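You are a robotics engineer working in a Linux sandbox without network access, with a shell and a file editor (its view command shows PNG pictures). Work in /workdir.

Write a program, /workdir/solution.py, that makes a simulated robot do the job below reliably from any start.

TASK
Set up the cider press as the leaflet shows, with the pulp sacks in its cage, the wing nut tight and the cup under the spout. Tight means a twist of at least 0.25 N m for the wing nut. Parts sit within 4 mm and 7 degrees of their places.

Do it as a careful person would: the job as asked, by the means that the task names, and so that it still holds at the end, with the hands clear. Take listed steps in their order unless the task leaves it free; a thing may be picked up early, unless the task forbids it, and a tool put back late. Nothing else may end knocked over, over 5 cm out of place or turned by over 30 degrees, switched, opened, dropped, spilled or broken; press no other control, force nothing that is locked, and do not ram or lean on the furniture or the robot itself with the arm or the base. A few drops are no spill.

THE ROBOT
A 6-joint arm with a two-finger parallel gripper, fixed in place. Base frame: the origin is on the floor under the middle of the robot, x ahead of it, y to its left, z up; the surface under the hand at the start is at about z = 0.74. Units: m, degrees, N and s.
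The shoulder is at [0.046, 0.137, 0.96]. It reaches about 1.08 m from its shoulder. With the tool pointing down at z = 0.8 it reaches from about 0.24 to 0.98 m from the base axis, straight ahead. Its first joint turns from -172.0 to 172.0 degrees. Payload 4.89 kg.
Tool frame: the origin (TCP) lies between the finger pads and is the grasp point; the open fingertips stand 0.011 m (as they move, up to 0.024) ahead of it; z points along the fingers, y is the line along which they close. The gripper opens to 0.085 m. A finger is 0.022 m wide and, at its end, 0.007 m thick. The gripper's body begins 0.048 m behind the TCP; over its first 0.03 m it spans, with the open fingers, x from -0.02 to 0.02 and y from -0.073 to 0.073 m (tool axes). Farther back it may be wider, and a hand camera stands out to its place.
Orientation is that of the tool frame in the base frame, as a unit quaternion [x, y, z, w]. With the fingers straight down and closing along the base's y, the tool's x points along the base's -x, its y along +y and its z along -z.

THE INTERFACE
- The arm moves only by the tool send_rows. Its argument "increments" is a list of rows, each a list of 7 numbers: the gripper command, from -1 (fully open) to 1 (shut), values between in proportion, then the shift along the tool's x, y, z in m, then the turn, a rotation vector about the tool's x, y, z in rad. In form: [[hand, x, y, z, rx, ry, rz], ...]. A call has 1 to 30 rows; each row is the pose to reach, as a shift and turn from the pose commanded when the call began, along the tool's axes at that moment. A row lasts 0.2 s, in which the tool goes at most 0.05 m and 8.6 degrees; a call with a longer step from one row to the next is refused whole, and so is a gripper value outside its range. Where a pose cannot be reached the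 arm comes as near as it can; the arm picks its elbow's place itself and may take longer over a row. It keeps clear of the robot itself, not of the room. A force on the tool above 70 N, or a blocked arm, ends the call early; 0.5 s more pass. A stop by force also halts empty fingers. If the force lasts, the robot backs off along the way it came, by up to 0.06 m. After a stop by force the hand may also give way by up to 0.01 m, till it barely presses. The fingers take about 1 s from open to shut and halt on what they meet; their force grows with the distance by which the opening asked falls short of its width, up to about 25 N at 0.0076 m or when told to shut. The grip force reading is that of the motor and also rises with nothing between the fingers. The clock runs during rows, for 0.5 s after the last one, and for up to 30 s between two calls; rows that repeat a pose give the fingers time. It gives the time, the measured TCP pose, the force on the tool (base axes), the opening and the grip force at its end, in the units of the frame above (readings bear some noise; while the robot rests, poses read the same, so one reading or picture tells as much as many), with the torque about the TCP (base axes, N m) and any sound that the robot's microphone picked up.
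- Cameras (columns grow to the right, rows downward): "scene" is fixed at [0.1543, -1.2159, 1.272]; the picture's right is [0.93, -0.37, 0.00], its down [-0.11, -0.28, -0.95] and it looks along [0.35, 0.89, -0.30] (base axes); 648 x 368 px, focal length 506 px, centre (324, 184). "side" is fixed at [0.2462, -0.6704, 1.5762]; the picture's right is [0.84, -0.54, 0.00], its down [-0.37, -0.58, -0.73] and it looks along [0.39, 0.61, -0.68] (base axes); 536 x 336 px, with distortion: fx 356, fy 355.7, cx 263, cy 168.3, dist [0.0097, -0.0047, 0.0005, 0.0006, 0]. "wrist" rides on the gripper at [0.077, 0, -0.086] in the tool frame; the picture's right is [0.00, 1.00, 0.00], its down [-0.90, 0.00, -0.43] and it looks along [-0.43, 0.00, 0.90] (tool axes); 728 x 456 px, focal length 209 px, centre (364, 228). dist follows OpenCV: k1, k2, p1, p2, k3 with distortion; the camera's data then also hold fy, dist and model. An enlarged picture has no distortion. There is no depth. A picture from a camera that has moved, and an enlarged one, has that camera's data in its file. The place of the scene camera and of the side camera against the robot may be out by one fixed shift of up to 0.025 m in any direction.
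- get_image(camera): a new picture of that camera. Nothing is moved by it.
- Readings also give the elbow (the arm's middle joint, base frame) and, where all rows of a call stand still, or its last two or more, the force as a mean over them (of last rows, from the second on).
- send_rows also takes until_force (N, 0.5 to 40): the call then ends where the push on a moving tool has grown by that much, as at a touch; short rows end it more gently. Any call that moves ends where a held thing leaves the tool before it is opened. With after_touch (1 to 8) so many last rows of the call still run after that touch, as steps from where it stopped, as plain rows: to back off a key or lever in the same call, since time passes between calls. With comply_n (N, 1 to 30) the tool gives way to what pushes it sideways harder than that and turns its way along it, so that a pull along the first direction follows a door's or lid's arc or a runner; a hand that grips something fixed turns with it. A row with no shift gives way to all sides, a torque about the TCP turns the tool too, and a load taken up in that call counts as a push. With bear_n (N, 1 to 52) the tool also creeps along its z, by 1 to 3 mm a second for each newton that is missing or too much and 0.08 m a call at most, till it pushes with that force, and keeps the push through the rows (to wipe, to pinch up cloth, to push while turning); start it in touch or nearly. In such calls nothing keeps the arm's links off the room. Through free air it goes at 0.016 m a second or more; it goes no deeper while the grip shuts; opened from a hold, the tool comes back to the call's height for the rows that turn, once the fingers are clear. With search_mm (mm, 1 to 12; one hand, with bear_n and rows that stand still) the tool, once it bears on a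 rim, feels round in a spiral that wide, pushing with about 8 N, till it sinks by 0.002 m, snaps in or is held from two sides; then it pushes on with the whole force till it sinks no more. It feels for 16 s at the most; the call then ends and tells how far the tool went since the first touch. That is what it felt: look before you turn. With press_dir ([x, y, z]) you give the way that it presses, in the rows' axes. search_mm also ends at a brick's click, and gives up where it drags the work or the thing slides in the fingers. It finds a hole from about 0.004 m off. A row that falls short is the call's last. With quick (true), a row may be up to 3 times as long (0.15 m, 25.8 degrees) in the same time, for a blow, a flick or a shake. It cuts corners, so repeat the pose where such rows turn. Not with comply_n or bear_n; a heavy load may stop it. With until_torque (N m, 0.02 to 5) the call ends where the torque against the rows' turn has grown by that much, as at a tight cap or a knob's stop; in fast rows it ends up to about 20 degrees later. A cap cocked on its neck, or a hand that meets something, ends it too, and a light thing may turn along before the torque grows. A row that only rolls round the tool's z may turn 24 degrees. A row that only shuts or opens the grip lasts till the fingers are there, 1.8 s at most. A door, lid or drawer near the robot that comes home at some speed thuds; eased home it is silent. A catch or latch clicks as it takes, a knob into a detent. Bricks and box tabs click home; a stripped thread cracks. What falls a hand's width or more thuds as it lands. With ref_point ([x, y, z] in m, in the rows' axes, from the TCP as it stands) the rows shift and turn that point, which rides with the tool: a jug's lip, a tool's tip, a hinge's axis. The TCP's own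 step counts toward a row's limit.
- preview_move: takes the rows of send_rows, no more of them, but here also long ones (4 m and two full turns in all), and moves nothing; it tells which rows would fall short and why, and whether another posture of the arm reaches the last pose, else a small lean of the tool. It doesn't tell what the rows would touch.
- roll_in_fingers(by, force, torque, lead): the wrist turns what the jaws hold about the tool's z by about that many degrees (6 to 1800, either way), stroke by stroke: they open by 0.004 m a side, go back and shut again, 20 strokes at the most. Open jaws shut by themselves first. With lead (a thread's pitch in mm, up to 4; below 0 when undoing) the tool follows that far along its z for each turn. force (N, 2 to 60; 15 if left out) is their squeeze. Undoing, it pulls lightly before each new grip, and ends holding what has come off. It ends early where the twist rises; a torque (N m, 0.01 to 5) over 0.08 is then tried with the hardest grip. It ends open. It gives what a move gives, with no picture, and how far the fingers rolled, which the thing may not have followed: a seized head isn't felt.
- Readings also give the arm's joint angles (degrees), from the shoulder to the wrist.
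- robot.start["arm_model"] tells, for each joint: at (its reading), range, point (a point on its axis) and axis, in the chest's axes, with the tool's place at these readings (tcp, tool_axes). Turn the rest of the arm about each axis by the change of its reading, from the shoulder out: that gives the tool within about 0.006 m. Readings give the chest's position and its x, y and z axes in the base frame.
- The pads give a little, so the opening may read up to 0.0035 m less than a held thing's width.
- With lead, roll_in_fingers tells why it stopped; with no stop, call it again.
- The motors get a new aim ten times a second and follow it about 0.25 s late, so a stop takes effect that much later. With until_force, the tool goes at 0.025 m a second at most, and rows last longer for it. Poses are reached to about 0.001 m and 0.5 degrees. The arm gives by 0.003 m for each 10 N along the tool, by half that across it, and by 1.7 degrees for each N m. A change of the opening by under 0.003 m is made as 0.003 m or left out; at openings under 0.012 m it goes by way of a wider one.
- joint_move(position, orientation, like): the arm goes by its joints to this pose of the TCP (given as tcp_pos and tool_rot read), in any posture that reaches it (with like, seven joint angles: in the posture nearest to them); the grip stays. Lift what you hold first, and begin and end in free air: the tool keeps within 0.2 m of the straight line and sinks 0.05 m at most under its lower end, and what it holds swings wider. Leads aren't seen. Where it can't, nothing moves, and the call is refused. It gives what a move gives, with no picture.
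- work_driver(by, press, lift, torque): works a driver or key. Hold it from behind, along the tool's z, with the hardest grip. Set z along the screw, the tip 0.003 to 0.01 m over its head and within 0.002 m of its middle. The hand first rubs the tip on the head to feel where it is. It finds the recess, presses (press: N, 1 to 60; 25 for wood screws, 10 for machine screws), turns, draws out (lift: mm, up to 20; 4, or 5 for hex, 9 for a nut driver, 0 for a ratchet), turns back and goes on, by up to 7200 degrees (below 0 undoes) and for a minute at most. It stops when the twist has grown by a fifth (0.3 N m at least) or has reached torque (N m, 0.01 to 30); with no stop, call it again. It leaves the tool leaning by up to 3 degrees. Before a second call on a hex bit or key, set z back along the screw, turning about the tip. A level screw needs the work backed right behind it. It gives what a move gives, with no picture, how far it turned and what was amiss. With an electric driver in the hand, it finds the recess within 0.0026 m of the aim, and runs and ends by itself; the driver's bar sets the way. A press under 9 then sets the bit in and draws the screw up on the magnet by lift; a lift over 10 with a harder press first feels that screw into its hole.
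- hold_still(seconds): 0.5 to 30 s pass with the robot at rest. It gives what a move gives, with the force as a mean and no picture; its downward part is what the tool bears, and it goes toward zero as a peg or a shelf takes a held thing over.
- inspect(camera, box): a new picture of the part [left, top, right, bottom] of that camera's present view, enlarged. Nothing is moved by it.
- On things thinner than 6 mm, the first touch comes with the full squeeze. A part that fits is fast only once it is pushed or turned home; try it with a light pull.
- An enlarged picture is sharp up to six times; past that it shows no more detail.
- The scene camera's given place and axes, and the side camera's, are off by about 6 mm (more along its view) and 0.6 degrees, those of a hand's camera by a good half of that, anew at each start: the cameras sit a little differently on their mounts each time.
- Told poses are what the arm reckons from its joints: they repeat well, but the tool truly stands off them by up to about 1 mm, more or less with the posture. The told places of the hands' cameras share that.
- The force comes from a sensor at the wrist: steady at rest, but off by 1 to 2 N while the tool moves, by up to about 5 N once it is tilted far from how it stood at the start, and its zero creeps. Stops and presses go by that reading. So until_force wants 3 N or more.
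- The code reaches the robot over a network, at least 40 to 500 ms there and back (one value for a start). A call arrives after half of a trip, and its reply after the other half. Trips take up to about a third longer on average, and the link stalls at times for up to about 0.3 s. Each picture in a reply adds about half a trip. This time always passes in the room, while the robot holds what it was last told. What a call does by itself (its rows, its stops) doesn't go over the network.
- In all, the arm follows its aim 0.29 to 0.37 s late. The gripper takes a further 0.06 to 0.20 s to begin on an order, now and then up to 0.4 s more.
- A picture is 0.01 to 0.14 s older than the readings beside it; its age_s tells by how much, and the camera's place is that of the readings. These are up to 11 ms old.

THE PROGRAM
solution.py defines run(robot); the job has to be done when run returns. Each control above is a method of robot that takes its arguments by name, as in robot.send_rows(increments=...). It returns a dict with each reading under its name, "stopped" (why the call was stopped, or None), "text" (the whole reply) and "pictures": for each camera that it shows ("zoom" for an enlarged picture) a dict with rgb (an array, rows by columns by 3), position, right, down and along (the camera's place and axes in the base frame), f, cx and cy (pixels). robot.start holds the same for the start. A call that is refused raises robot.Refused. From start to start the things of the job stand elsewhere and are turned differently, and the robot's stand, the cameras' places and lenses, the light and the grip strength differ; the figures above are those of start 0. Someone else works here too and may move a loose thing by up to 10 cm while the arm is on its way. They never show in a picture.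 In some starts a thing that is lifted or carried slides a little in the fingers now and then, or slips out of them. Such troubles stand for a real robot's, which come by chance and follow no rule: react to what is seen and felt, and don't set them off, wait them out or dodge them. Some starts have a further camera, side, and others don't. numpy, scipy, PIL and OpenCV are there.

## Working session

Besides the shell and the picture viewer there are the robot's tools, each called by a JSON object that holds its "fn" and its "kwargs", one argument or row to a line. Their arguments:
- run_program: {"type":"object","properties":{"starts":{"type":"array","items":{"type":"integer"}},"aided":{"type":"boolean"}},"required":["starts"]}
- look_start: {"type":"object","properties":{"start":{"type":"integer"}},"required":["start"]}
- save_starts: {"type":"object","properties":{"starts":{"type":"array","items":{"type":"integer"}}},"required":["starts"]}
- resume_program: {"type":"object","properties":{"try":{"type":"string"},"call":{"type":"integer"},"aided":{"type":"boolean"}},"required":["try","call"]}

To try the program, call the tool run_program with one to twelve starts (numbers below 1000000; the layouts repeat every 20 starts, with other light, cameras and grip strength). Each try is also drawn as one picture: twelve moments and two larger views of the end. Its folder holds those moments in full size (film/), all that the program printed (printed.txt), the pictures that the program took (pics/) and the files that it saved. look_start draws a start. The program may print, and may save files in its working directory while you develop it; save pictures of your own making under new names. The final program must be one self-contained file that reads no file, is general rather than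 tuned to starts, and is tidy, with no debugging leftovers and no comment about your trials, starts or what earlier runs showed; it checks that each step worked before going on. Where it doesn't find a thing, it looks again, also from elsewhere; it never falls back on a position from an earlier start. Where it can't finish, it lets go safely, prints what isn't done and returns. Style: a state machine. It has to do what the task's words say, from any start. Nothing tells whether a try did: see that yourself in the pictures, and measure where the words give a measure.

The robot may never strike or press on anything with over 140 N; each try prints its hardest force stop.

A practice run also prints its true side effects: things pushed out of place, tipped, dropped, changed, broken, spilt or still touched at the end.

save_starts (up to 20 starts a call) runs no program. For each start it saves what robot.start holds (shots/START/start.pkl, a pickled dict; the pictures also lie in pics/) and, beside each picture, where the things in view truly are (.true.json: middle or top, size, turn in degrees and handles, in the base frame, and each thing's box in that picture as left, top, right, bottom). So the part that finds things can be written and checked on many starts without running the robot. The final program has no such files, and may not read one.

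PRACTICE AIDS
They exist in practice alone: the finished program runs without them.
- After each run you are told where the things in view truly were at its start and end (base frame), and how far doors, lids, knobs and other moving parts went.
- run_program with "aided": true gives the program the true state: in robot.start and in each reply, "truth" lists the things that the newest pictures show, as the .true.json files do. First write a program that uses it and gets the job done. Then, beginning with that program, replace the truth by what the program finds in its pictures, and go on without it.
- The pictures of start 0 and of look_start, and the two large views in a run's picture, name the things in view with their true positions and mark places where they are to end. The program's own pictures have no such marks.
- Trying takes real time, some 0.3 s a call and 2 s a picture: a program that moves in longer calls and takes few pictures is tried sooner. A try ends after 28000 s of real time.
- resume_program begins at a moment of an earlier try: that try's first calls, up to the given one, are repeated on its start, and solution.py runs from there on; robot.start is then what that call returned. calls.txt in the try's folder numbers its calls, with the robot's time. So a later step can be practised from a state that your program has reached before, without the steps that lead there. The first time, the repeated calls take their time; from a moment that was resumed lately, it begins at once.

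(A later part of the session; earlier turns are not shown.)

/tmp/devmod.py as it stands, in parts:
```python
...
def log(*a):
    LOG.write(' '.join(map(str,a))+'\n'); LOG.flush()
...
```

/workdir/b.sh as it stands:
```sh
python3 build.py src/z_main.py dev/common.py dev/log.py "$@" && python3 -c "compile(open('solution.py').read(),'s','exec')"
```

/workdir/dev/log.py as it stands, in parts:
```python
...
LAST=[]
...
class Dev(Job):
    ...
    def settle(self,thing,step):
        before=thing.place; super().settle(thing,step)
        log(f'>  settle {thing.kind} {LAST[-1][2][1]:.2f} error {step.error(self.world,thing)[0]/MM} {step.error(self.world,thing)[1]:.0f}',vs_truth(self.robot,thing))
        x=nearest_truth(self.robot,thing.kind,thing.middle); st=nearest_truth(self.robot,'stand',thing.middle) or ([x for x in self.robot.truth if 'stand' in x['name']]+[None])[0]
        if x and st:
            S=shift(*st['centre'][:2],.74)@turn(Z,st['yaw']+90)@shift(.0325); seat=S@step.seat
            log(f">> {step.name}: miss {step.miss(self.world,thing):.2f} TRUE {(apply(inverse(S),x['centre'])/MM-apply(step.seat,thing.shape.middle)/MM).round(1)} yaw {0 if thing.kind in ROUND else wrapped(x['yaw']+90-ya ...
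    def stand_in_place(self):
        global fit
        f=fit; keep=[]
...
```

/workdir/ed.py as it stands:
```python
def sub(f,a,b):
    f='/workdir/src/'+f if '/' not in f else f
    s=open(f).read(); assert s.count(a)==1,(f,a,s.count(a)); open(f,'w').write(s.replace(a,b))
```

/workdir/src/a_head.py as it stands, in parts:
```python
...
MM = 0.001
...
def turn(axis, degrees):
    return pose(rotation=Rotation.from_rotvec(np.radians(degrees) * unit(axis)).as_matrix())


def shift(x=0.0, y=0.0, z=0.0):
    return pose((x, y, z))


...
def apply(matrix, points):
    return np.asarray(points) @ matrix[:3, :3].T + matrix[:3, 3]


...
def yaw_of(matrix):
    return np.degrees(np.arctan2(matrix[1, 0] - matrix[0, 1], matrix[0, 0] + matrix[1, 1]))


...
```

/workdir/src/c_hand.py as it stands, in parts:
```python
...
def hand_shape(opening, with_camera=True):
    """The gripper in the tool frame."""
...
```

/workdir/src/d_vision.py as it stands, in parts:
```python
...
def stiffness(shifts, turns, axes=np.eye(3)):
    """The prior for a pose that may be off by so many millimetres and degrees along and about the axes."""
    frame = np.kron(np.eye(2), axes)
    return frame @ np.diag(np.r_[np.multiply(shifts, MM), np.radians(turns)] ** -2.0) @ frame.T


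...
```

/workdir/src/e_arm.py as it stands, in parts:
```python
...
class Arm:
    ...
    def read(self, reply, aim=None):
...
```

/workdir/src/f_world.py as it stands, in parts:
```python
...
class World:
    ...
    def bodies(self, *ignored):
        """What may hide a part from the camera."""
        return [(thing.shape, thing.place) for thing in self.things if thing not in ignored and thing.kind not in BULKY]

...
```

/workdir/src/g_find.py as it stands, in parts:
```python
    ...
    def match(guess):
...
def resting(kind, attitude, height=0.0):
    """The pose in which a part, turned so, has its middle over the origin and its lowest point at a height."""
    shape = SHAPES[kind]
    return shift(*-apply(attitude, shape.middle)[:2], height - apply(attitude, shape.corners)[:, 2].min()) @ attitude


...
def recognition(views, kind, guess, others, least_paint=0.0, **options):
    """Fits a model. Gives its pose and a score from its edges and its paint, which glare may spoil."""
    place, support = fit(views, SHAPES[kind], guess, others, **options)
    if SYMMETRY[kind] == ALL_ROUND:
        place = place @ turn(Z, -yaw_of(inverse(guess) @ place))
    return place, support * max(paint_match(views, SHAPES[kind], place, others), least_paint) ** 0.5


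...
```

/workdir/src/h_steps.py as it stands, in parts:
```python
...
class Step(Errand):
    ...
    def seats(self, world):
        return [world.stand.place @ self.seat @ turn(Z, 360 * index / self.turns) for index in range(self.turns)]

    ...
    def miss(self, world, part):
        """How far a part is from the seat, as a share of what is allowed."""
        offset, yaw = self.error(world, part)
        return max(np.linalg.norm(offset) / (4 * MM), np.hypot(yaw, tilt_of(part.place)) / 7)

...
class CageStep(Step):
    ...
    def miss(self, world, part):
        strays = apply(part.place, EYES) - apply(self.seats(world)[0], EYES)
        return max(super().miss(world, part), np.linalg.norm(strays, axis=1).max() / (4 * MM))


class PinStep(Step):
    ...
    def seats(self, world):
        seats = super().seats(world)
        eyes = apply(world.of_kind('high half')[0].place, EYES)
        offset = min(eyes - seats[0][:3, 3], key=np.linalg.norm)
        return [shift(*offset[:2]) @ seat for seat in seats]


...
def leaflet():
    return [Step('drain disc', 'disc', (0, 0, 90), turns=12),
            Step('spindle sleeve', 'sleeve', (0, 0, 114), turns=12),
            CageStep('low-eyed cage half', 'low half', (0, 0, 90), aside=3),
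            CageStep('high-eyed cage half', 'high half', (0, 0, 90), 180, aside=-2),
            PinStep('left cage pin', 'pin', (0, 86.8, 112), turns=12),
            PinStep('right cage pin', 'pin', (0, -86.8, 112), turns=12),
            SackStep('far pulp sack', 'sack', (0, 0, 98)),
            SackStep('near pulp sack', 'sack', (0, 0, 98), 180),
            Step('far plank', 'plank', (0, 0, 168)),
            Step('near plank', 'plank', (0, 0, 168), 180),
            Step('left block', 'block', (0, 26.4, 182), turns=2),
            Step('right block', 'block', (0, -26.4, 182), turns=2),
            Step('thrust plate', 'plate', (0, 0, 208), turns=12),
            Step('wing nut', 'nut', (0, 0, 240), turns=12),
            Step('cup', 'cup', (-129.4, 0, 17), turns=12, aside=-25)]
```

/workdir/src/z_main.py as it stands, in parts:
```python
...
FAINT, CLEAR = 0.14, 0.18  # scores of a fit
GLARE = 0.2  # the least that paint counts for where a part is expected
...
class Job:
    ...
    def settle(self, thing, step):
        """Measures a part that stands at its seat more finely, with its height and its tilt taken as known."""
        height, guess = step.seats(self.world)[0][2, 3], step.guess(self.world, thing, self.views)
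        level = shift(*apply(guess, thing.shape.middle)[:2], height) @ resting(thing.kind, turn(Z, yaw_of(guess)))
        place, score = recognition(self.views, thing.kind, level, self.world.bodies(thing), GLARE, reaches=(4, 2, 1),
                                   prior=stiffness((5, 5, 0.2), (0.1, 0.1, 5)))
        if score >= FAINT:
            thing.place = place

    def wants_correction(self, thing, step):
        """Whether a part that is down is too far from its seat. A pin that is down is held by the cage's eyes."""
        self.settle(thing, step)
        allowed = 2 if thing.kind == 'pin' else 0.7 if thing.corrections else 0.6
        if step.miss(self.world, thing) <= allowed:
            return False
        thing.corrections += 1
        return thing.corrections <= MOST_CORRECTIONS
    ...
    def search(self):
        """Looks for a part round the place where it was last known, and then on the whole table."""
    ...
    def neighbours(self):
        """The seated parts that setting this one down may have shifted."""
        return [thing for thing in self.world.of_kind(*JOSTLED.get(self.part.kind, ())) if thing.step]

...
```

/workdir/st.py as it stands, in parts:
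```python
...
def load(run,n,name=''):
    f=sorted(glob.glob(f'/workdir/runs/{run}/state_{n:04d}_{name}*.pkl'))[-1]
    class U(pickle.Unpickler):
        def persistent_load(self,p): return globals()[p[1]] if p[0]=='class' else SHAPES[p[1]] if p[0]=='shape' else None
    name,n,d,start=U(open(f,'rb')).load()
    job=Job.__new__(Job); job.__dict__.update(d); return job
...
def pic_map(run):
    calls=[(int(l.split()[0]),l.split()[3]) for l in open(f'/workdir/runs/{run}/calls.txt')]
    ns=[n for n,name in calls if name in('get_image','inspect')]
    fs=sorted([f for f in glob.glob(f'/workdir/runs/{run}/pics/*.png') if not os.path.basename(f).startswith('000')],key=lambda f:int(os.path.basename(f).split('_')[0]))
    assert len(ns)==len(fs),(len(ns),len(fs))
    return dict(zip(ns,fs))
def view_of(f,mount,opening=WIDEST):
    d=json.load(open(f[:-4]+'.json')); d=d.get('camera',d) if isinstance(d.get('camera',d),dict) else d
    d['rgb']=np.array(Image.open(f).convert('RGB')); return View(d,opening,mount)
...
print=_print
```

```bash
cd /workdir && for s in 80 83 86 94; do echo "--- $s"; grep '^>>' runs/035_start$s/log.txt | cut -c4-100 | sed 's/ tilt 0.0//; s/  */ /g' | awk '{printf "%s | ",$0} END{print ""}' | sed 's/-eyed cage half//g; s/miss //g; s/TRUE //g; s/ t[0-9]* |/ |/g; s/pulp //g; s/cage //g'; done
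```

```text
--- 80
drain disc: 0.31 [-1.5 -0.5 0.1] yaw 1 tilt 0 | spindle sleeve: 0.21 [-1.5 0.5 0. ] yaw 0 tilt 0 | low: 0.25 [-0.4 -0.9 0. ] yaw -1 tilt 0 | high: 0.41 [-2.6 0.9 0. ] yaw -1 tilt 0 | low: 0.19 [-0.4 -0.9 0. ] yaw -1 tilt 0 | left pin: 0.39 [-1. 0.8 0.3] yaw 0 tilt 0 | high: 0.41 [-1.6 2. 0. ] yaw 0 tilt 0 | low: 0.69 [-1.5 1.1 0. ] yaw -1 tilt 0 | low: 0.63 [-1.5 1.1 0. ] yaw -1 tilt 0 | high: 0.56 [-1.6 2. 0. ] yaw 0 tilt 0 | right pin: 0.28 [-1. 2.3 0.3] yaw 0 tilt 0 | high: 0.59 [-1.6 2. 0. ] yaw 0 tilt 0 | low: 0.52 [-0.5 1.1 0. ] yaw 0 tilt 0 | far sack: 2.63 [7.2 5.4 0. ] yaw 4 tilt 0 | far sack: 1.02 [2.3 2.3 0. ] yaw -1 tilt 0 | far sack: 0.71 [1.3 1.3 0. ] yaw -3 tilt 0 | far sack: 0.59 [0.3 1.2 0. ] yaw -3 tilt 0 | high: 0.54 [-2.6 0.9 0. ] yaw -1 tilt 0 | low: 0.52 [5.5 2.2 0. ] yaw -1 tilt 0 |  near sack: the part has been moved | near sack: 1.66 [-7.3 -2.2 0. ] yaw 1 tilt 0 | near sack: 0.17 [-1.3 -1.1 0. ] yaw -1 tilt 0 | high: 0.89 [-4.5 -0.1 0. ] yaw -1 tilt 0 | low: 0.52 [5.5 2.2 0. ] yaw -1 tilt 0 | far sack: 0.87 [1.3 2.3 0. ] yaw -4 tilt 0 | high: 0.96 [-4.5 -0.1 0. ] yaw -1 tilt 0 | high: 0.35 [-1.5 -1. 0. ] yaw 0 tilt 0 | low: 1.58 [4.5 2.2 0. ] yaw -1 tilt 0 | low: 1.57 [4.5 2.2 0. ] yaw -1 tilt 0 | low: 0.42 [-1.4 -0.9 0. ] yaw -1 tilt 0 | high: 0.27 [-1.5 -1. 0. ] yaw 0 tilt 0 | far sack: 0.75 [0.3 1.2 0. ] yaw -3 tilt 0 | far sack: 0.18 [-0.7 -0.8 0. ] yaw -2 tilt 0 | high: 0.33 [-1.5 -1. 0. ] yaw 0 tilt 0 | low: 0.21 [-0.4 0.1 0. ] yaw -1 tilt 0 | near sack: 0.37 [-0.3 -2.1 0. ] yaw 0 tilt 0 | far plank: 0.18 [-1.9 -0.9 0. ] yaw 0 tilt 0 | high: 0.27 [-1.5 -1. 0. ] yaw 0 tilt 0 | low: 0.33 [-0.4 0.1 0. ] yaw -1 tilt 0 | near plank: 0.32 [-2.1 -0. 0. ] yaw -1 tilt 0 | high: 0.27 [-1.5 -1. 0. ] yaw 0 tilt 0 | low: 0.37 [-0.4 0.1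 0. ] yaw -1 tilt 0 | far plank: 0.13 [-1.9 -0.9 0. ] yaw 0 tilt 0 | left block: 0.45 [-1. 0.2 0.1] yaw 0 tilt 0 | right block: 0.60 [-2. -0.1 0.1] yaw 0 tilt 0 | right block: 0.15 [-0. -0. 0.1] yaw 0 tilt 0 | left block: 0.37 [-1. 0.2 0.1] yaw 0 tilt 0 | thrust plate: 0.08 [-0.5 -0.4 0.1] yaw 0 tilt 0 | wing nut: 0.05 [-0.5 -0.4 0.3] yaw 0 tilt 0 | cup: 0.22 [-1.1 1.3 0.3] yaw 0 tilt 0 |  The press is set up. | 
--- 83
drain disc: 0.28 [0.5 0. 0.1] yaw 0 tilt 0 | spindle sleeve: 0.13 [-0.5 1. 0. ] yaw 0 tilt 0 | low: 0.16 [0.6 1. 0. ] yaw 0 tilt 0 | high: 0.25 [-1.5 1. 0. ] yaw 0 tilt 0 | low: 0.25 [0.6 1. 0. ] yaw 0 tilt 0 | left pin: 0.39 [-2.5 2.2 0.3] yaw 0 tilt 0 | high: 0.51 [-1.5 2. 0. ] yaw 1 tilt 0 | low: 0.32 [0.6 2. 0. ] yaw 0 tilt 0 | right pin: 0.22 [1.5 1.8 0.3] yaw 0 tilt 0 | high: 0.63 [-1.5 2. 0. ] yaw 1 tilt 0 | low: 0.60 [0.6 2. 0. ] yaw 1 tilt 0 | low: 0.55 [0.6 2. 0. ] yaw 1 tilt 0 | high: 0.55 [-1.5 2. 0. ] yaw 1 tilt 0 | low: 0.51 [0.6 2. 0. ] yaw 1 tilt 0 | far sack: 1.32 [ 4.3 -2. 0. ] yaw 3 tilt 0 | far sack: 0.05 [-0.7 1. 0. ] yaw 0 tilt 0 | high: 0.41 [-2.5 -0. 0. ] yaw 1 tilt 0 | low: 1.24 [2.6 1. 0. ] yaw 2 tilt 0 | low: 1.25 [2.6 1. 0. ] yaw 2 tilt 0 | low: 0.42 [-0.4 0. 0. ] yaw -1 tilt 0 | high: 0.45 [-2.5 -0. 0. ] yaw 1 tilt 0 | near sack: 3.20 [-3.3 12. 0. ] yaw -17 tilt 0 | near sack: 1.18 [-0.3 -1. 0. ] yaw -8 tilt 0 | near sack: 0.58 [-0.3 1. 0. ] yaw -4 tilt 0 | high: 0.62 [-2.5 -1. 0. ] yaw 0 tilt 0 | low: 0.43 [-0.4 0. 0. ] yaw -1 tilt 0 | far sack: 1.26 [-0.7 5. 0. ] yaw 9 tilt 0 | far sack: 1.26 [-0.7 5. 0. ] yaw 9 tilt 0 | far sack: 0.53 [1.3 1. 0. ] yaw 4 tilt 0 | high: 0.62 [-2.5 -1. 0. ] yaw 0 tilt 0 | low: 0.33 [0.6 0. 0. ] yaw -1 tilt 0 | near sack: 0.65 [1.7 2. 0. ] yaw -4 tilt 0 | far plank: 0.20 [-0.9 1. 0. ] yaw 1 tilt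 0 | high: 0.66 [-2.5 -1. 0. ] yaw 0 tilt 0 | low: 0.34 [0.6 0. 0. ] yaw -1 tilt 0 | near plank: 0.07 [-0.1 -0. 0. ] yaw 0 tilt 0 | high: 0.61 [-2.5 -1. 0. ] yaw 0 tilt 0 | low: 0.31 [0.6 0. 0. ] yaw -1 tilt 0 | far plank: 0.29 [-0.9 1. 0. ] yaw 1 tilt 0 | left block: 0.19 [-0.5 0.6 0.1] yaw 1 tilt 0 | right block: 0.13 [-0.5 0.4 0.1] yaw 0 tilt 0 | left block: 0.24 [-0.5 0.6 0.1] yaw 1 tilt 0 | thrust plate: 0.10 [-0.5 1. 0.1] yaw 0 tilt 0 | wing nut: 0.22 [-0.5 0. 0.3] yaw 0 tilt 0 | cup: 0.24 [-0.1 -1. 0.3] yaw 0 tilt 0 |  The press is set up. | 
--- 86
drain disc: 0.18 [-0.5 0. 0.1] yaw -1 tilt 0 | spindle sleeve: 0.20 [-0.5 0. 0. ] yaw 0 tilt 0 | low: 0.25 [0.6 0. 0. ] yaw 1 tilt 0 |  high: the part has been moved | high: 0.43 [-0.5 -1. 0. ] yaw 1 tilt 0 | low: 0.26 [0.6 0. 0. ] yaw 1 tilt 0 | left pin: 0.09 [0.5 0.2 0.3] yaw 0 tilt 0 | low: 0.40 [0.6 0. 0. ] yaw 0 tilt 0 | high: 0.45 [-0.5 -0. 0. ] yaw 1 tilt 0 | right pin: 0.29 [2.5 0.8 0.3] yaw 0 tilt 1 | low: 0.51 [1.6 1. 0. ] yaw 1 tilt 0 | high: 0.49 [-0.5 -0. 0. ] yaw 1 tilt 0 | far sack: 1.45 [-0.7 -5. 0. ] yaw -5 tilt 0 | far sack: 0.52 [ 0.3 -1. 0. ] yaw -1 tilt 0 | low: 0.55 [1.6 1. 0. ] yaw 1 tilt 0 | high: 0.31 [-0.5 -0. 0. ] yaw 1 tilt 0 | near sack: 0.90 [0.7 3. 0. ] yaw -5 tilt 0 | near sack: 0.32 [-1.3 -1. 0. ] yaw 0 tilt 0 | low: 0.63 [1.6 1. 0. ] yaw 1 tilt 0 | far sack: 0.38 [-2.7 0. 0. ] yaw 0 tilt 0 | high: 0.37 [-1.5 -1. 0. ] yaw 1 tilt 0 | low: 0.62 [1.6 1. 0. ] yaw 1 tilt 0 | high: 0.37 [-1.5 -1. 0. ] yaw 1 tilt 0 | far plank: 0.26 [-0.9 1. 0. ] yaw 1 tilt 0 | low: 0.62 [1.6 1. 0. ] yaw 1 tilt 0 | high: 0.36 [-1.5 -1. 0. ] yaw 1 tilt 0 | near plank: 0.29 [-0.1 -1. 0. ] yaw 1 tilt 0 | low: 0.56 [1.6 1. 0. ] yaw 1 tilt 0 | far plank: 0.20 [-0.9 1. 0. ] yaw 1 tilt 0 | high: 0.30 [-1.5 -1. 0. ]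 yaw 1 tilt 0 | left block: 0.15 [-0.5 0.6 0.1] yaw 1 tilt 0 | right block: 0.09 [-0.5 0.4 0.1] yaw 1 tilt 0 | left block: 0.07 [-0.5 0.6 0.1] yaw 1 tilt 0 | thrust plate: 0.33 [0.5 0. 0.1] yaw 0 tilt 0 | wing nut: 0.14 [-0.5 0. 0.3] yaw 0 tilt 0 | cup: 0.29 [-0.1 -3. 0.3] yaw 0 tilt 0 |  The press is set up. | 
--- 94
drain disc: 0.32 [-0.5 0. 0.1] yaw 1 tilt 0 | spindle sleeve: 0.21 [-0.5 0. 0. ] yaw 0 tilt 0 |  low: the part has slipped out of the fingers | low: 0.45 [-1.4 0. 0. ] yaw 0 tilt 0 | high: 0.33 [-1.5 1. 0. ] yaw 0 tilt 0 | low: 0.46 [-1.4 0. 0. ] yaw 0 tilt 0 | left pin: 0.24 [-1.5 0.2 0.3] yaw 0 tilt 1 | high: 0.22 [-1.5 -0. 0. ] yaw 0 tilt 0 | low: 0.39 [-0.4 -1. 0. ] yaw 0 tilt 0 | right pin: 0.19 [-1.5 0.8 0.3] yaw 0 tilt 0 | high: 0.24 [-1.5 -0. 0. ] yaw 0 tilt 0 | low: 0.26 [-0.4 0. 0. ] yaw 0 tilt 0 | far sack: 0.76 [ 0.3 -3. 0. ] yaw -4 tilt 0 | far sack: 0.18 [-0.7 0. 0. ] yaw -1 tilt 0 | high: 0.23 [-1.5 -0. 0. ] yaw 0 tilt 0 | low: 0.19 [0.6 0. 0. ] yaw 0 tilt 0 | near sack: 3.98 [-1.3 16. 0. ] yaw -21 tilt 0 | near sack: 1.87 [0.7 2. 0. ] yaw -13 tilt 0 | near sack: 0.84 [-0.3 -1. 0. ] yaw -6 tilt 0 | near sack: 0.62 [-0.3 -2. 0. ] yaw -4 tilt 0 | high: 0.46 [-1.5 -1. 0. ] yaw 0 tilt 0 | far sack: 1.35 [-1.7 5. 0. ] yaw 8 tilt 0 | low: 0.21 [0.6 0. 0. ] yaw 0 tilt 0 | far sack: 1.37 [-1.7 5. 0. ] yaw 8 tilt 0 | far sack: 0.76 [1.3 3. 0. ] yaw 1 tilt 0 | far sack: 0.21 [0.3 1. 0. ] yaw 1 tilt 0 | high: 0.27 [-1.5 -1. 0. ] yaw 0 tilt 0 | near sack: 0.70 [ 1.7 -1. 0. ] yaw -5 tilt 0 | low: 0.11 [0.6 0. 0. ] yaw 0 tilt 0 | near sack: 0.72 [ 1.7 -1. 0. ] yaw -5 tilt 0 | near sack: 0.43 [-1.3 -2. 0. ] yaw -1 tilt 0 | high: 0.31 [-1.5 -1. 0. ] yaw 0 tilt 0 | far sack: 0.61 [-2.7 1. 0. ] yaw 3 tilt 0 | low: 0.11 [0.6 0. 0. ] yaw 0 tilt 0 | far plank: 0.16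 [-0.9 0. 0. ] yaw 0 tilt 0 | high: 0.34 [-1.5 -1. 0. ] yaw 0 tilt 0 | low: 0.10 [0.6 0. 0. ] yaw 0 tilt 0 |  near plank: the part has slipped out of the fingers | near plank: 0.29 [-1.1 -0. 0. ] yaw 0 tilt 0 | high: 0.29 [-1.5 -1. 0. ] yaw 0 tilt 0 | far plank: 0.16 [-0.9 0. 0. ] yaw 0 tilt 0 | low: 0.13 [0.6 0. 0. ] yaw 0 tilt 0 | left block: 0.53 [-1.5 -0.4 0.1] yaw 0 tilt 0 | right block: 0.34 [-0.5 0.4 0.1] yaw 0 tilt 0 | left block: 0.49 [-1.5 -0.4 0.1] yaw 0 tilt 0 | thrust plate: 0.23 [-0.5 0. 0.1] yaw 0 tilt 0 | wing nut: 0.10 [-0.5 0. 0.3] yaw 0 tilt 0 | cup: 0.29 [-1.1 0. 0.3] yaw 0 tilt 0 |  The press is set up. | 
```

View /workdir/runs/035_start86/film.png

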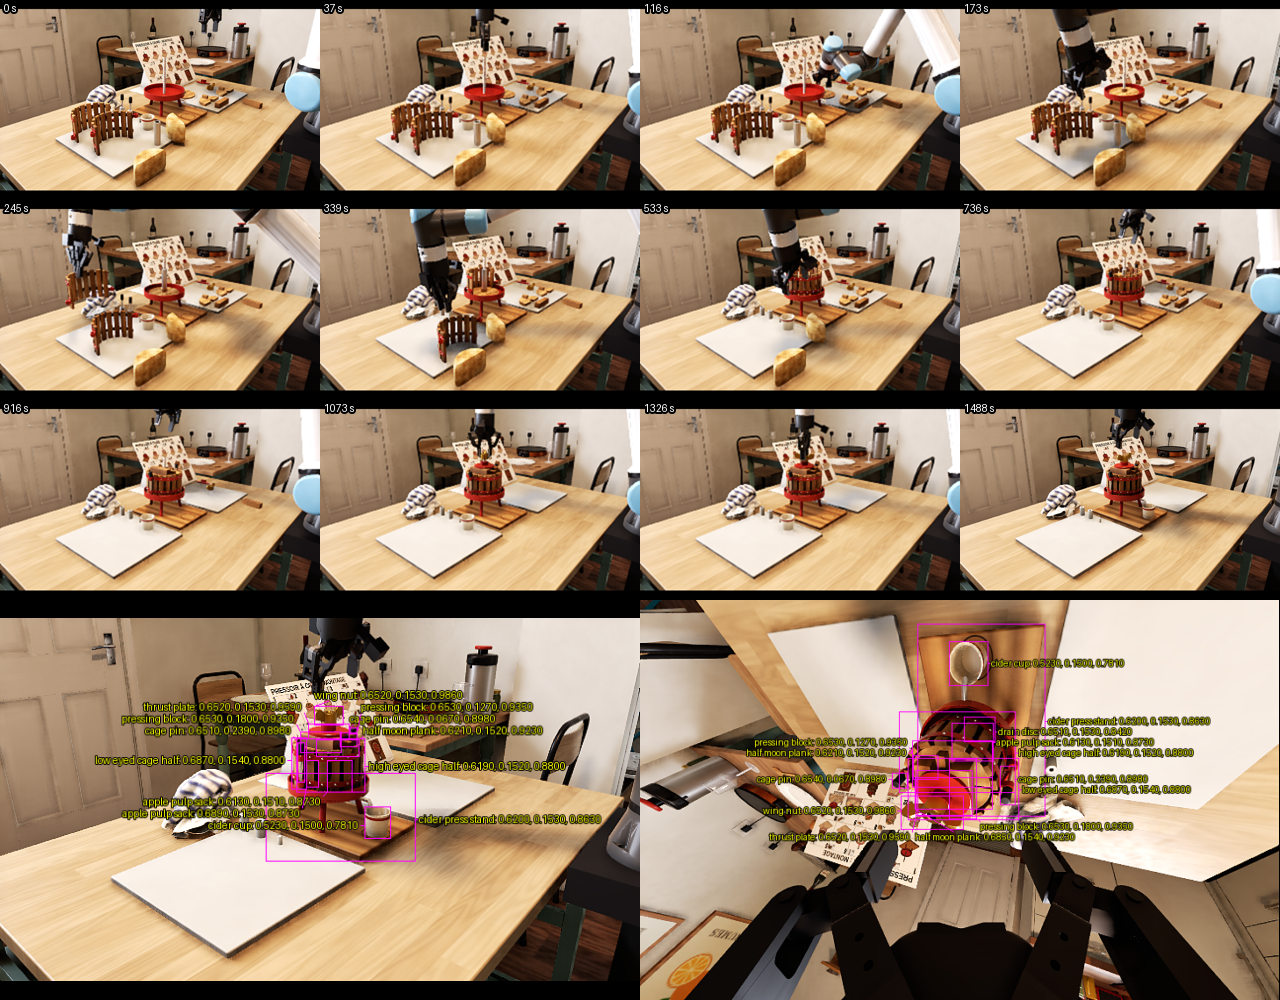

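```bash
cd /workdir && grep -n -E 'settle (low|high)|^== (check|nudge)' runs/035_start80/log.txt | sed -n 12,48p | cut -c1-130; for s in 80 83 86 94; do grep -h 'settle .* half' runs/035_start$s/log.txt | awk '{printf "%s%s ", substr($3,1,1),$5} END{print ""}'; done
```

```text
241:>  settle low half 0.29 error [-0.9  2.  -0. ] -0 | truth d[-0.7  0.3  0.1] yaw 0 tilt 0/0
243:>  settle high half 0.34 error [-0.1 -2.1 -0.1] 0 | truth d[0.4 0.4 0.1] yaw -0 tilt 0/0
282:== check right cage pin #257 t515
285:>  settle high half 0.28 error [ 0.2 -2.4 -0.2] -0 | truth d[0.2 0.6 0. ] yaw -1 tilt 0/0
287:>  settle low half 0.29 error [-0.7  2.  -0.1] 0 | truth d[-1.5  0.3  0. ] yaw -0 tilt 0/0
325:== check far pulp sack #290 t579
328:== nudge far pulp sack #290 t579
343:== check far pulp sack #306 t622
346:== nudge far pulp sack #306 t622
361:== check far pulp sack #322 t664
364:== nudge far pulp sack #322 t664
379:== check far pulp sack #338 t707
382:>  settle high half 0.27 error [ 1.  -1.4 -0.2] -1 | truth d[0.3 0.7 0. ] yaw -0 tilt 0/0
384:>  settle low half 0.09 error [-0.7  2.  -0.1] 0 | truth d[-7.5 -0.7  0. ] yaw 1 tilt 0/0
532:== check near pulp sack #485 t986
535:== nudge near pulp sack #485 t986
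550:== check near pulp sack #501 t1029
553:>  settle high half 0.24 error [ 2.6 -0.4 -0.1] -1 | truth d[0.7 0.7 0.1] yaw -0 tilt 0/0
555:>  settle low half 0.13 error [-0.7  2.  -0.1] 0 | truth d[-7.5 -0.7  0. ] yaw 1 tilt 0/0
563:== check high-eyed cage half #506 t1036
564:>  settle high half 0.23 error [ 2.7 -0.4 -0.2] -1 | truth d[0.6 0.7 0.1] yaw -0 tilt 0/0
588:== check high-eyed cage half #525 t1070
589:>  settle high half 0.24 error [-0.1  0.4 -0.1] 1 | truth d[0.4 0.8 0.1] yaw 0 tilt 0/0
591:>  settle low half 0.26 error [ 5.3  2.6 -0.1] -0 | truth d[-0.5 -0.3  0. ] yaw 0 tilt 0/0
598:== check low-eyed cage half #531 t1076
599:>  settle low half 0.26 error [ 5.2  2.5 -0. ] -0 | truth d[-0.5 -0.3  0.1] yaw 0 tilt 0/0
623:== check low-eyed cage half #550 t1112
624:>  settle low half 0.26 error [-1.  -0.2 -0. ] -0 | truth d[-0.9  0.2  0.1] yaw -0 tilt 0/0
626:>  settle high half 0.24 error [-0.3  0.1 -0.1] 1 | truth d[0.5 1.1 0.1] yaw -0 tilt 0/0
632:== check far pulp sack #555 t1117
635:== nudge far pulp sack #555 t1117
650:== check far pulp sack #571 t1160
653:>  settle high half 0.22 error [-0.3  0.3 -0.1] 1 | truth d[0.6 0.9 0.1] yaw 0 tilt 0/0
655:>  settle low half 0.28 error [ 0.1  0.5 -0. ] -0 | truth d[-0.8 -0.2  0.1] yaw 0 tilt 0/0
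697:== check far plank #606 t1224
700:>  settle high half 0.22 error [-0.1  0.2 -0.1] 1 | truth d[0.4 1.  0.1] yaw -0 tilt 0/0
702:>  settle low half 0.24 error [-0.   0.5 -0.1] -1 | truth d[-0.9 -0.2  0. ] yaw -0 tilt 0/0
l0.36 h0.36 l0.28 h0.33 l0.28 l0.29 h0.34 h0.28 l0.29 h0.27 l0.09 h0.24 l0.13 h0.23 h0.24 l0.26 l0.26 l0.26 h0.24 h0.22 l0.28 h0.22 l0.24 h0.23 l0.24 
l0.42 h0.41 l0.33 h0.35 l0.31 h0.29 l0.30 l0.31 h0.31 l0.30 h0.27 l0.27 l0.27 l0.29 h0.27 h0.24 l0.29 h0.25 l0.30 h0.23 l0.28 h0.24 l0.32 
l0.44 h0.48 l0.39 l0.35 h0.43 l0.37 h0.36 l0.35 h0.34 l0.35 h0.35 l0.34 h0.32 l0.30 h0.31 l0.39 h0.32 
l0.45 h0.46 l0.38 h0.43 l0.37 h0.35 l0.37 h0.31 l0.35 h0.28 l0.35 h0.28 l0.34 h0.28 l0.34 h0.29 l0.28 h0.30 l0.35 
```

```bash
cd /workdir && cat runs/03[0-5]_*/log.txt runs/02[89]_*/log.txt | grep '^>  settle' | sed 's/ half/half/' | awk '{k=$3; n[k]++; if($4<0.14) a[k]++; if($4<0.18) b[k]++; if(!(k in m)||$4<m[k]) m[k]=$4} END{for(k in n) print k,n[k],"<.14:",a[k]+0,"<.18:",b[k]+0,"min",m[k]}'; grep -H '^>  settle' runs/03[0-5]_*/log.txt runs/02[89]_*/log.txt | sed 's/ half/half/' | awk '$4<0.16' | cut -c6-140 | head -20
```

```text
nut 8 <.14: 0 <.18: 0 min 0.40
block 25 <.14: 0 <.18: 0 min 0.37
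sack 68 <.14: 0 <.18: 6 min 0.15
plate 8 <.14: 0 <.18: 0 min 0.44
plank 24 <.14: 0 <.18: 0 min 0.31
pin 23 <.14: 2 <.18: 3 min 0.11
cup 7 <.14: 0 <.18: 0 min 0.37
highhalf 94 <.14: 0 <.18: 1 min 0.17
disc 16 <.14: 0 <.18: 0 min 0.47
lowhalf 112 <.14: 2 <.18: 2 min 0.09
sleeve 15 <.14: 0 <.18: 0 min 0.28
034_start72/log.txt:>  settle pin 0.11 error [ 4.1 -0.  -0.2] 0 | truth d[ 4.6  0.7 -0.7] yaw 2 tilt 5/1
034_start72/log.txt:>  settle pin 0.12 error [ 4.6 -1.7  0.1] 0 | truth d[ 4.   0.  -0.3] yaw 1 tilt 6/1
035_start80/log.txt:>  settle lowhalf 0.09 error [-0.7  2.  -0.1] 0 | truth d[-7.5 -0.7  0. ] yaw 1 tilt 0/0
035_start80/log.txt:>  settle lowhalf 0.13 error [-0.7  2.  -0.1] 0 | truth d[-7.5 -0.7  0. ] yaw 1 tilt 0/0
028_start63/log.txt:>  settle sack 0.15 error [0.4 0.4 0.2] 2 | truth d[ 1.2 -1.8 -0.7] yaw 0 tilt 0/0
028_start63/log.txt:>  settle sack 0.15 error [-0.  -1.3  0. ] 0 | truth d[ 0.4  0.7 -0.9] yaw -0 tilt 0/0
028_start79/log.txt:>  settle pin 0.15 error [ 0.8 -0.2 -0.2] 0 | truth d[ 1.5 -1.2 -1.1] yaw 1 tilt 0/0
```

```bash
cd /workdir && export OMP_NUM_THREADS=1 && cat > t22.py <<'E'
exec(open('st.py').read())
import sys
for run in sys.argv[1:]:
    lines=open(f'runs/{run}/log.txt').read().split('\n')
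    m=pic_map(run)
    states=sorted(glob.glob(f'runs/{run}/state_*.pkl'))
    for i,l in enumerate(lines):
        g=re.match(r'== check (.*) #(\d+)',l)
        if not g: continue
        n=int(g[2]); loc=[int(re.search(r'#(\d+)',x)[1]) for x in lines[:i] if x.startswith('== locate')][-1]
        job=load(run,loc,'locate'); w=job.world
        views=[view_of(m[k],job.arm.mount) for k in sorted(m) if loc<k<=n]
        for thing in job.neighbours()+[job.part]*(job.part.kind=='sack'):
            step=thing.step or job.step
            height, guess = step.seats(w)[0][2, 3], step.guess(w, thing, views)
            level = shift(*apply(guess, thing.shape.middle)[:2], height) @ resting(thing.kind, turn(Z, yaw_of(guess)))
            r=[recognition(views, thing.kind, level, w.bodies(thing), GLARE, reaches=rr,prior=stiffness((5, 5, 0.2), (0.1, 0.1, 5))) for rr in ((4,2,1),(10,7,4,2,1))]
            d=np.linalg.norm(apply(r[0][0],thing.shape.middle)-apply(r[1][0],thing.shape.middle))/MM
            if d>0.8: print(run,n,thing.kind,f'{r[0][1]:.2f} {r[1][1]:.2f} d{d:.1f}')
E
(timeout 560 python3 -u t22.py 035_start80 035_start86 > /tmp/a.txt 2>&1 &  timeout 560 python3 -u t22.py 035_start83 035_start94 > /tmp/b.txt 2>&1; wait); cat /tmp/a.txt /tmp/b.txt
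```

```text
035_start80 290 low half 0.09 0.23 d4.9
035_start80 306 low half 0.12 0.27 d2.7
035_start80 322 low half 0.07 0.27 d6.0
035_start80 338 low half 0.10 0.26 d3.9
035_start80 485 low half 0.10 0.26 d4.1
035_start80 501 low half 0.10 0.26 d4.3
```

```bash
cd /workdir && python3 - <<'E'
from ed import sub
sub('z_main.py','''        """Measures a part that stands at its seat more finely, with its height and its tilt taken as known."""
''','''        """Measures a part at its seat, with its height and its tilt taken as known, and tells whether it shows."""
''')
sub('z_main.py','''        place, score = recognition(self.views, thing.kind, level, self.world.bodies(thing), GLARE, reaches=(4, 2, 1),
                                   prior=stiffness((5, 5, 0.2), (0.1, 0.1, 5)))
        if score >= FAINT:
            thing.place = place

    def wants_correction(self, thing, step):
        """Whether a part that is down is too far from its seat. A pin that is down is held by the cage's eyes."""
        self.settle(thing, step)
        allowed = 2 if thing.kind == 'pin' else 0.7 if thing.corrections else 0.6
        if step.miss(self.world, thing) <= allowed:
            return False
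''','''        place, score = max((recognition(self.views, thing.kind, level, self.world.bodies(thing), GLARE, reaches=reaches,
                                        prior=stiffness((5, 5, 0.2), (0.1, 0.1, 5)))
                            for reaches in ((4, 2, 1), (10, 7, 4, 2, 1))), key=lambda match: match[1])
        if score >= FAINT:
            thing.place = place
        return score >= FAINT

    def wants_correction(self, thing, step):
        """Whether a part that is down is too far from its seat, or is a neighbour that needs a look of its own.

        A pin that is down is held by the cage's eyes.
        """
        seen = self.settle(thing, step) or thing is self.part
        allowed = 2 if thing.kind == 'pin' else 0.7 if thing.corrections else 0.6
        if seen and step.miss(self.world, thing) <= allowed:
            return False
''')
s=open('dev/log.py').read()
s=s.replace("before=thing.place; super().settle(thing,step)\n        log(f'>  settle {thing.kind} {LAST[-1][2][1]:.2f} error","before=thing.place; ok=super().settle(thing,step)\n        log(f'>  settle {thing.kind} {LAST[-2][2][1]:.2f} {LAST[-1][2][1]:.2f} error")
s=s.replace("""t{self.robot.t:.0f}")
    def stand_in_place""","""t{self.robot.t:.0f}")
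        return ok
    def stand_in_place""")
open('dev/log.py','w').write(s)
E
grep -n -A9 'def settle' dev/log.py | cut -c1-120; sh b.sh; cat > ev.py <<'E'
"""python3 ev.py RUN... : end truth against the seats (needs result text in runs/RUN)"""
E
ls runs/035_start80 | grep -v -E '^(state|fit|hold|scan)_'
```

```text
34:    def settle(self,thing,step):
35-        before=thing.place; ok=super().settle(thing,step)
36-        log(f'>  settle {thing.kind} {LAST[-2][2][1]:.2f} {LAST[-1][2][1]:.2f} error {step.error(self.world,thing)[0]
37-        x=nearest_truth(self.robot,thing.kind,thing.middle); st=nearest_truth(self.robot,'stand',thing.middle) or ([x
38-        if x and st:
39-            S=shift(*st['centre'][:2],.74)@turn(Z,st['yaw']+90)@shift(.0325); seat=S@step.seat
40-            log(f">> {step.name}: miss {step.miss(self.world,thing):.2f} TRUE {(apply(inverse(S),x['centre'])/MM-appl
41-        return ok
42-    def stand_in_place(self):
43-        global fit
calls.txt
film
film.png
log.txt
pics
printed.txt
solution.py
```

```bash
cd /workdir && rm ev.py; cat > sm.sh <<'E'
for d in "$@"; do echo "--- $d"; python3 - $d <<'P'
import sys,re
last={};n={}
for l in open(f'runs/{sys.argv[1]}/log.txt'):
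    g=re.match(r'>> (.*): miss (\S+) TRUE \[(.*)\] yaw (\S+) tilt (\S+)',l)
    if g:
        x=[float(v) for v in g[3].split()]; last[g[1]]=(float(g[2]),x,float(g[4]),float(g[5])); n[g[1]]=n.get(g[1],0)+1
print(' | '.join(f"{k.replace('-eyed cage half','').replace('pulp ','').replace('cage ','')} x{n[k]} {m:.1f} {x[0]:.1f},{x[1]:.1f} {y:.0f}" for k,(m,x,y,t) in last.items() if max(abs(x[0]),abs(x[1]))>2.2 or abs(y)>3 or t>2 or m>.6))
print('nudges',sum(l.startswith('== nudge') for l in open(f'runs/{sys.argv[1]}/log.txt')),'takes',sum(l.startswith('== take') for l in open(f'runs/{sys.argv[1]}/log.txt')))
P
done
E
export OMP_NUM_THREADS=1; timeout 300 python3 -c "
exec(open('st.py').read())
for g in range(0,90):
    hand_shape(g*MM); hand_shape(g*MM,False)
print('ok')"; sh sm.sh 035_start80 035_start83 035_start86 035_start94; sh b.sh
```

```text
ok
--- 035_start80
right pin x1 0.3 -1.0,2.3 0
nudges 5 takes 21
--- 035_start83
high x10 0.6 -2.5,-1.0 0 | left pin x1 0.4 -2.5,2.2 0 | far sack x5 0.5 1.3,1.0 4 | near sack x4 0.7 1.7,2.0 -4
nudges 4 takes 16
--- 035_start86
right pin x1 0.3 2.5,0.8 0 | far sack x3 0.4 -2.7,0.0 0 | cup x1 0.3 -0.1,-3.0 0
nudges 2 takes 16
--- 035_start94
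far sack x7 0.6 -2.7,1.0 3
nudges 7 takes 17
```

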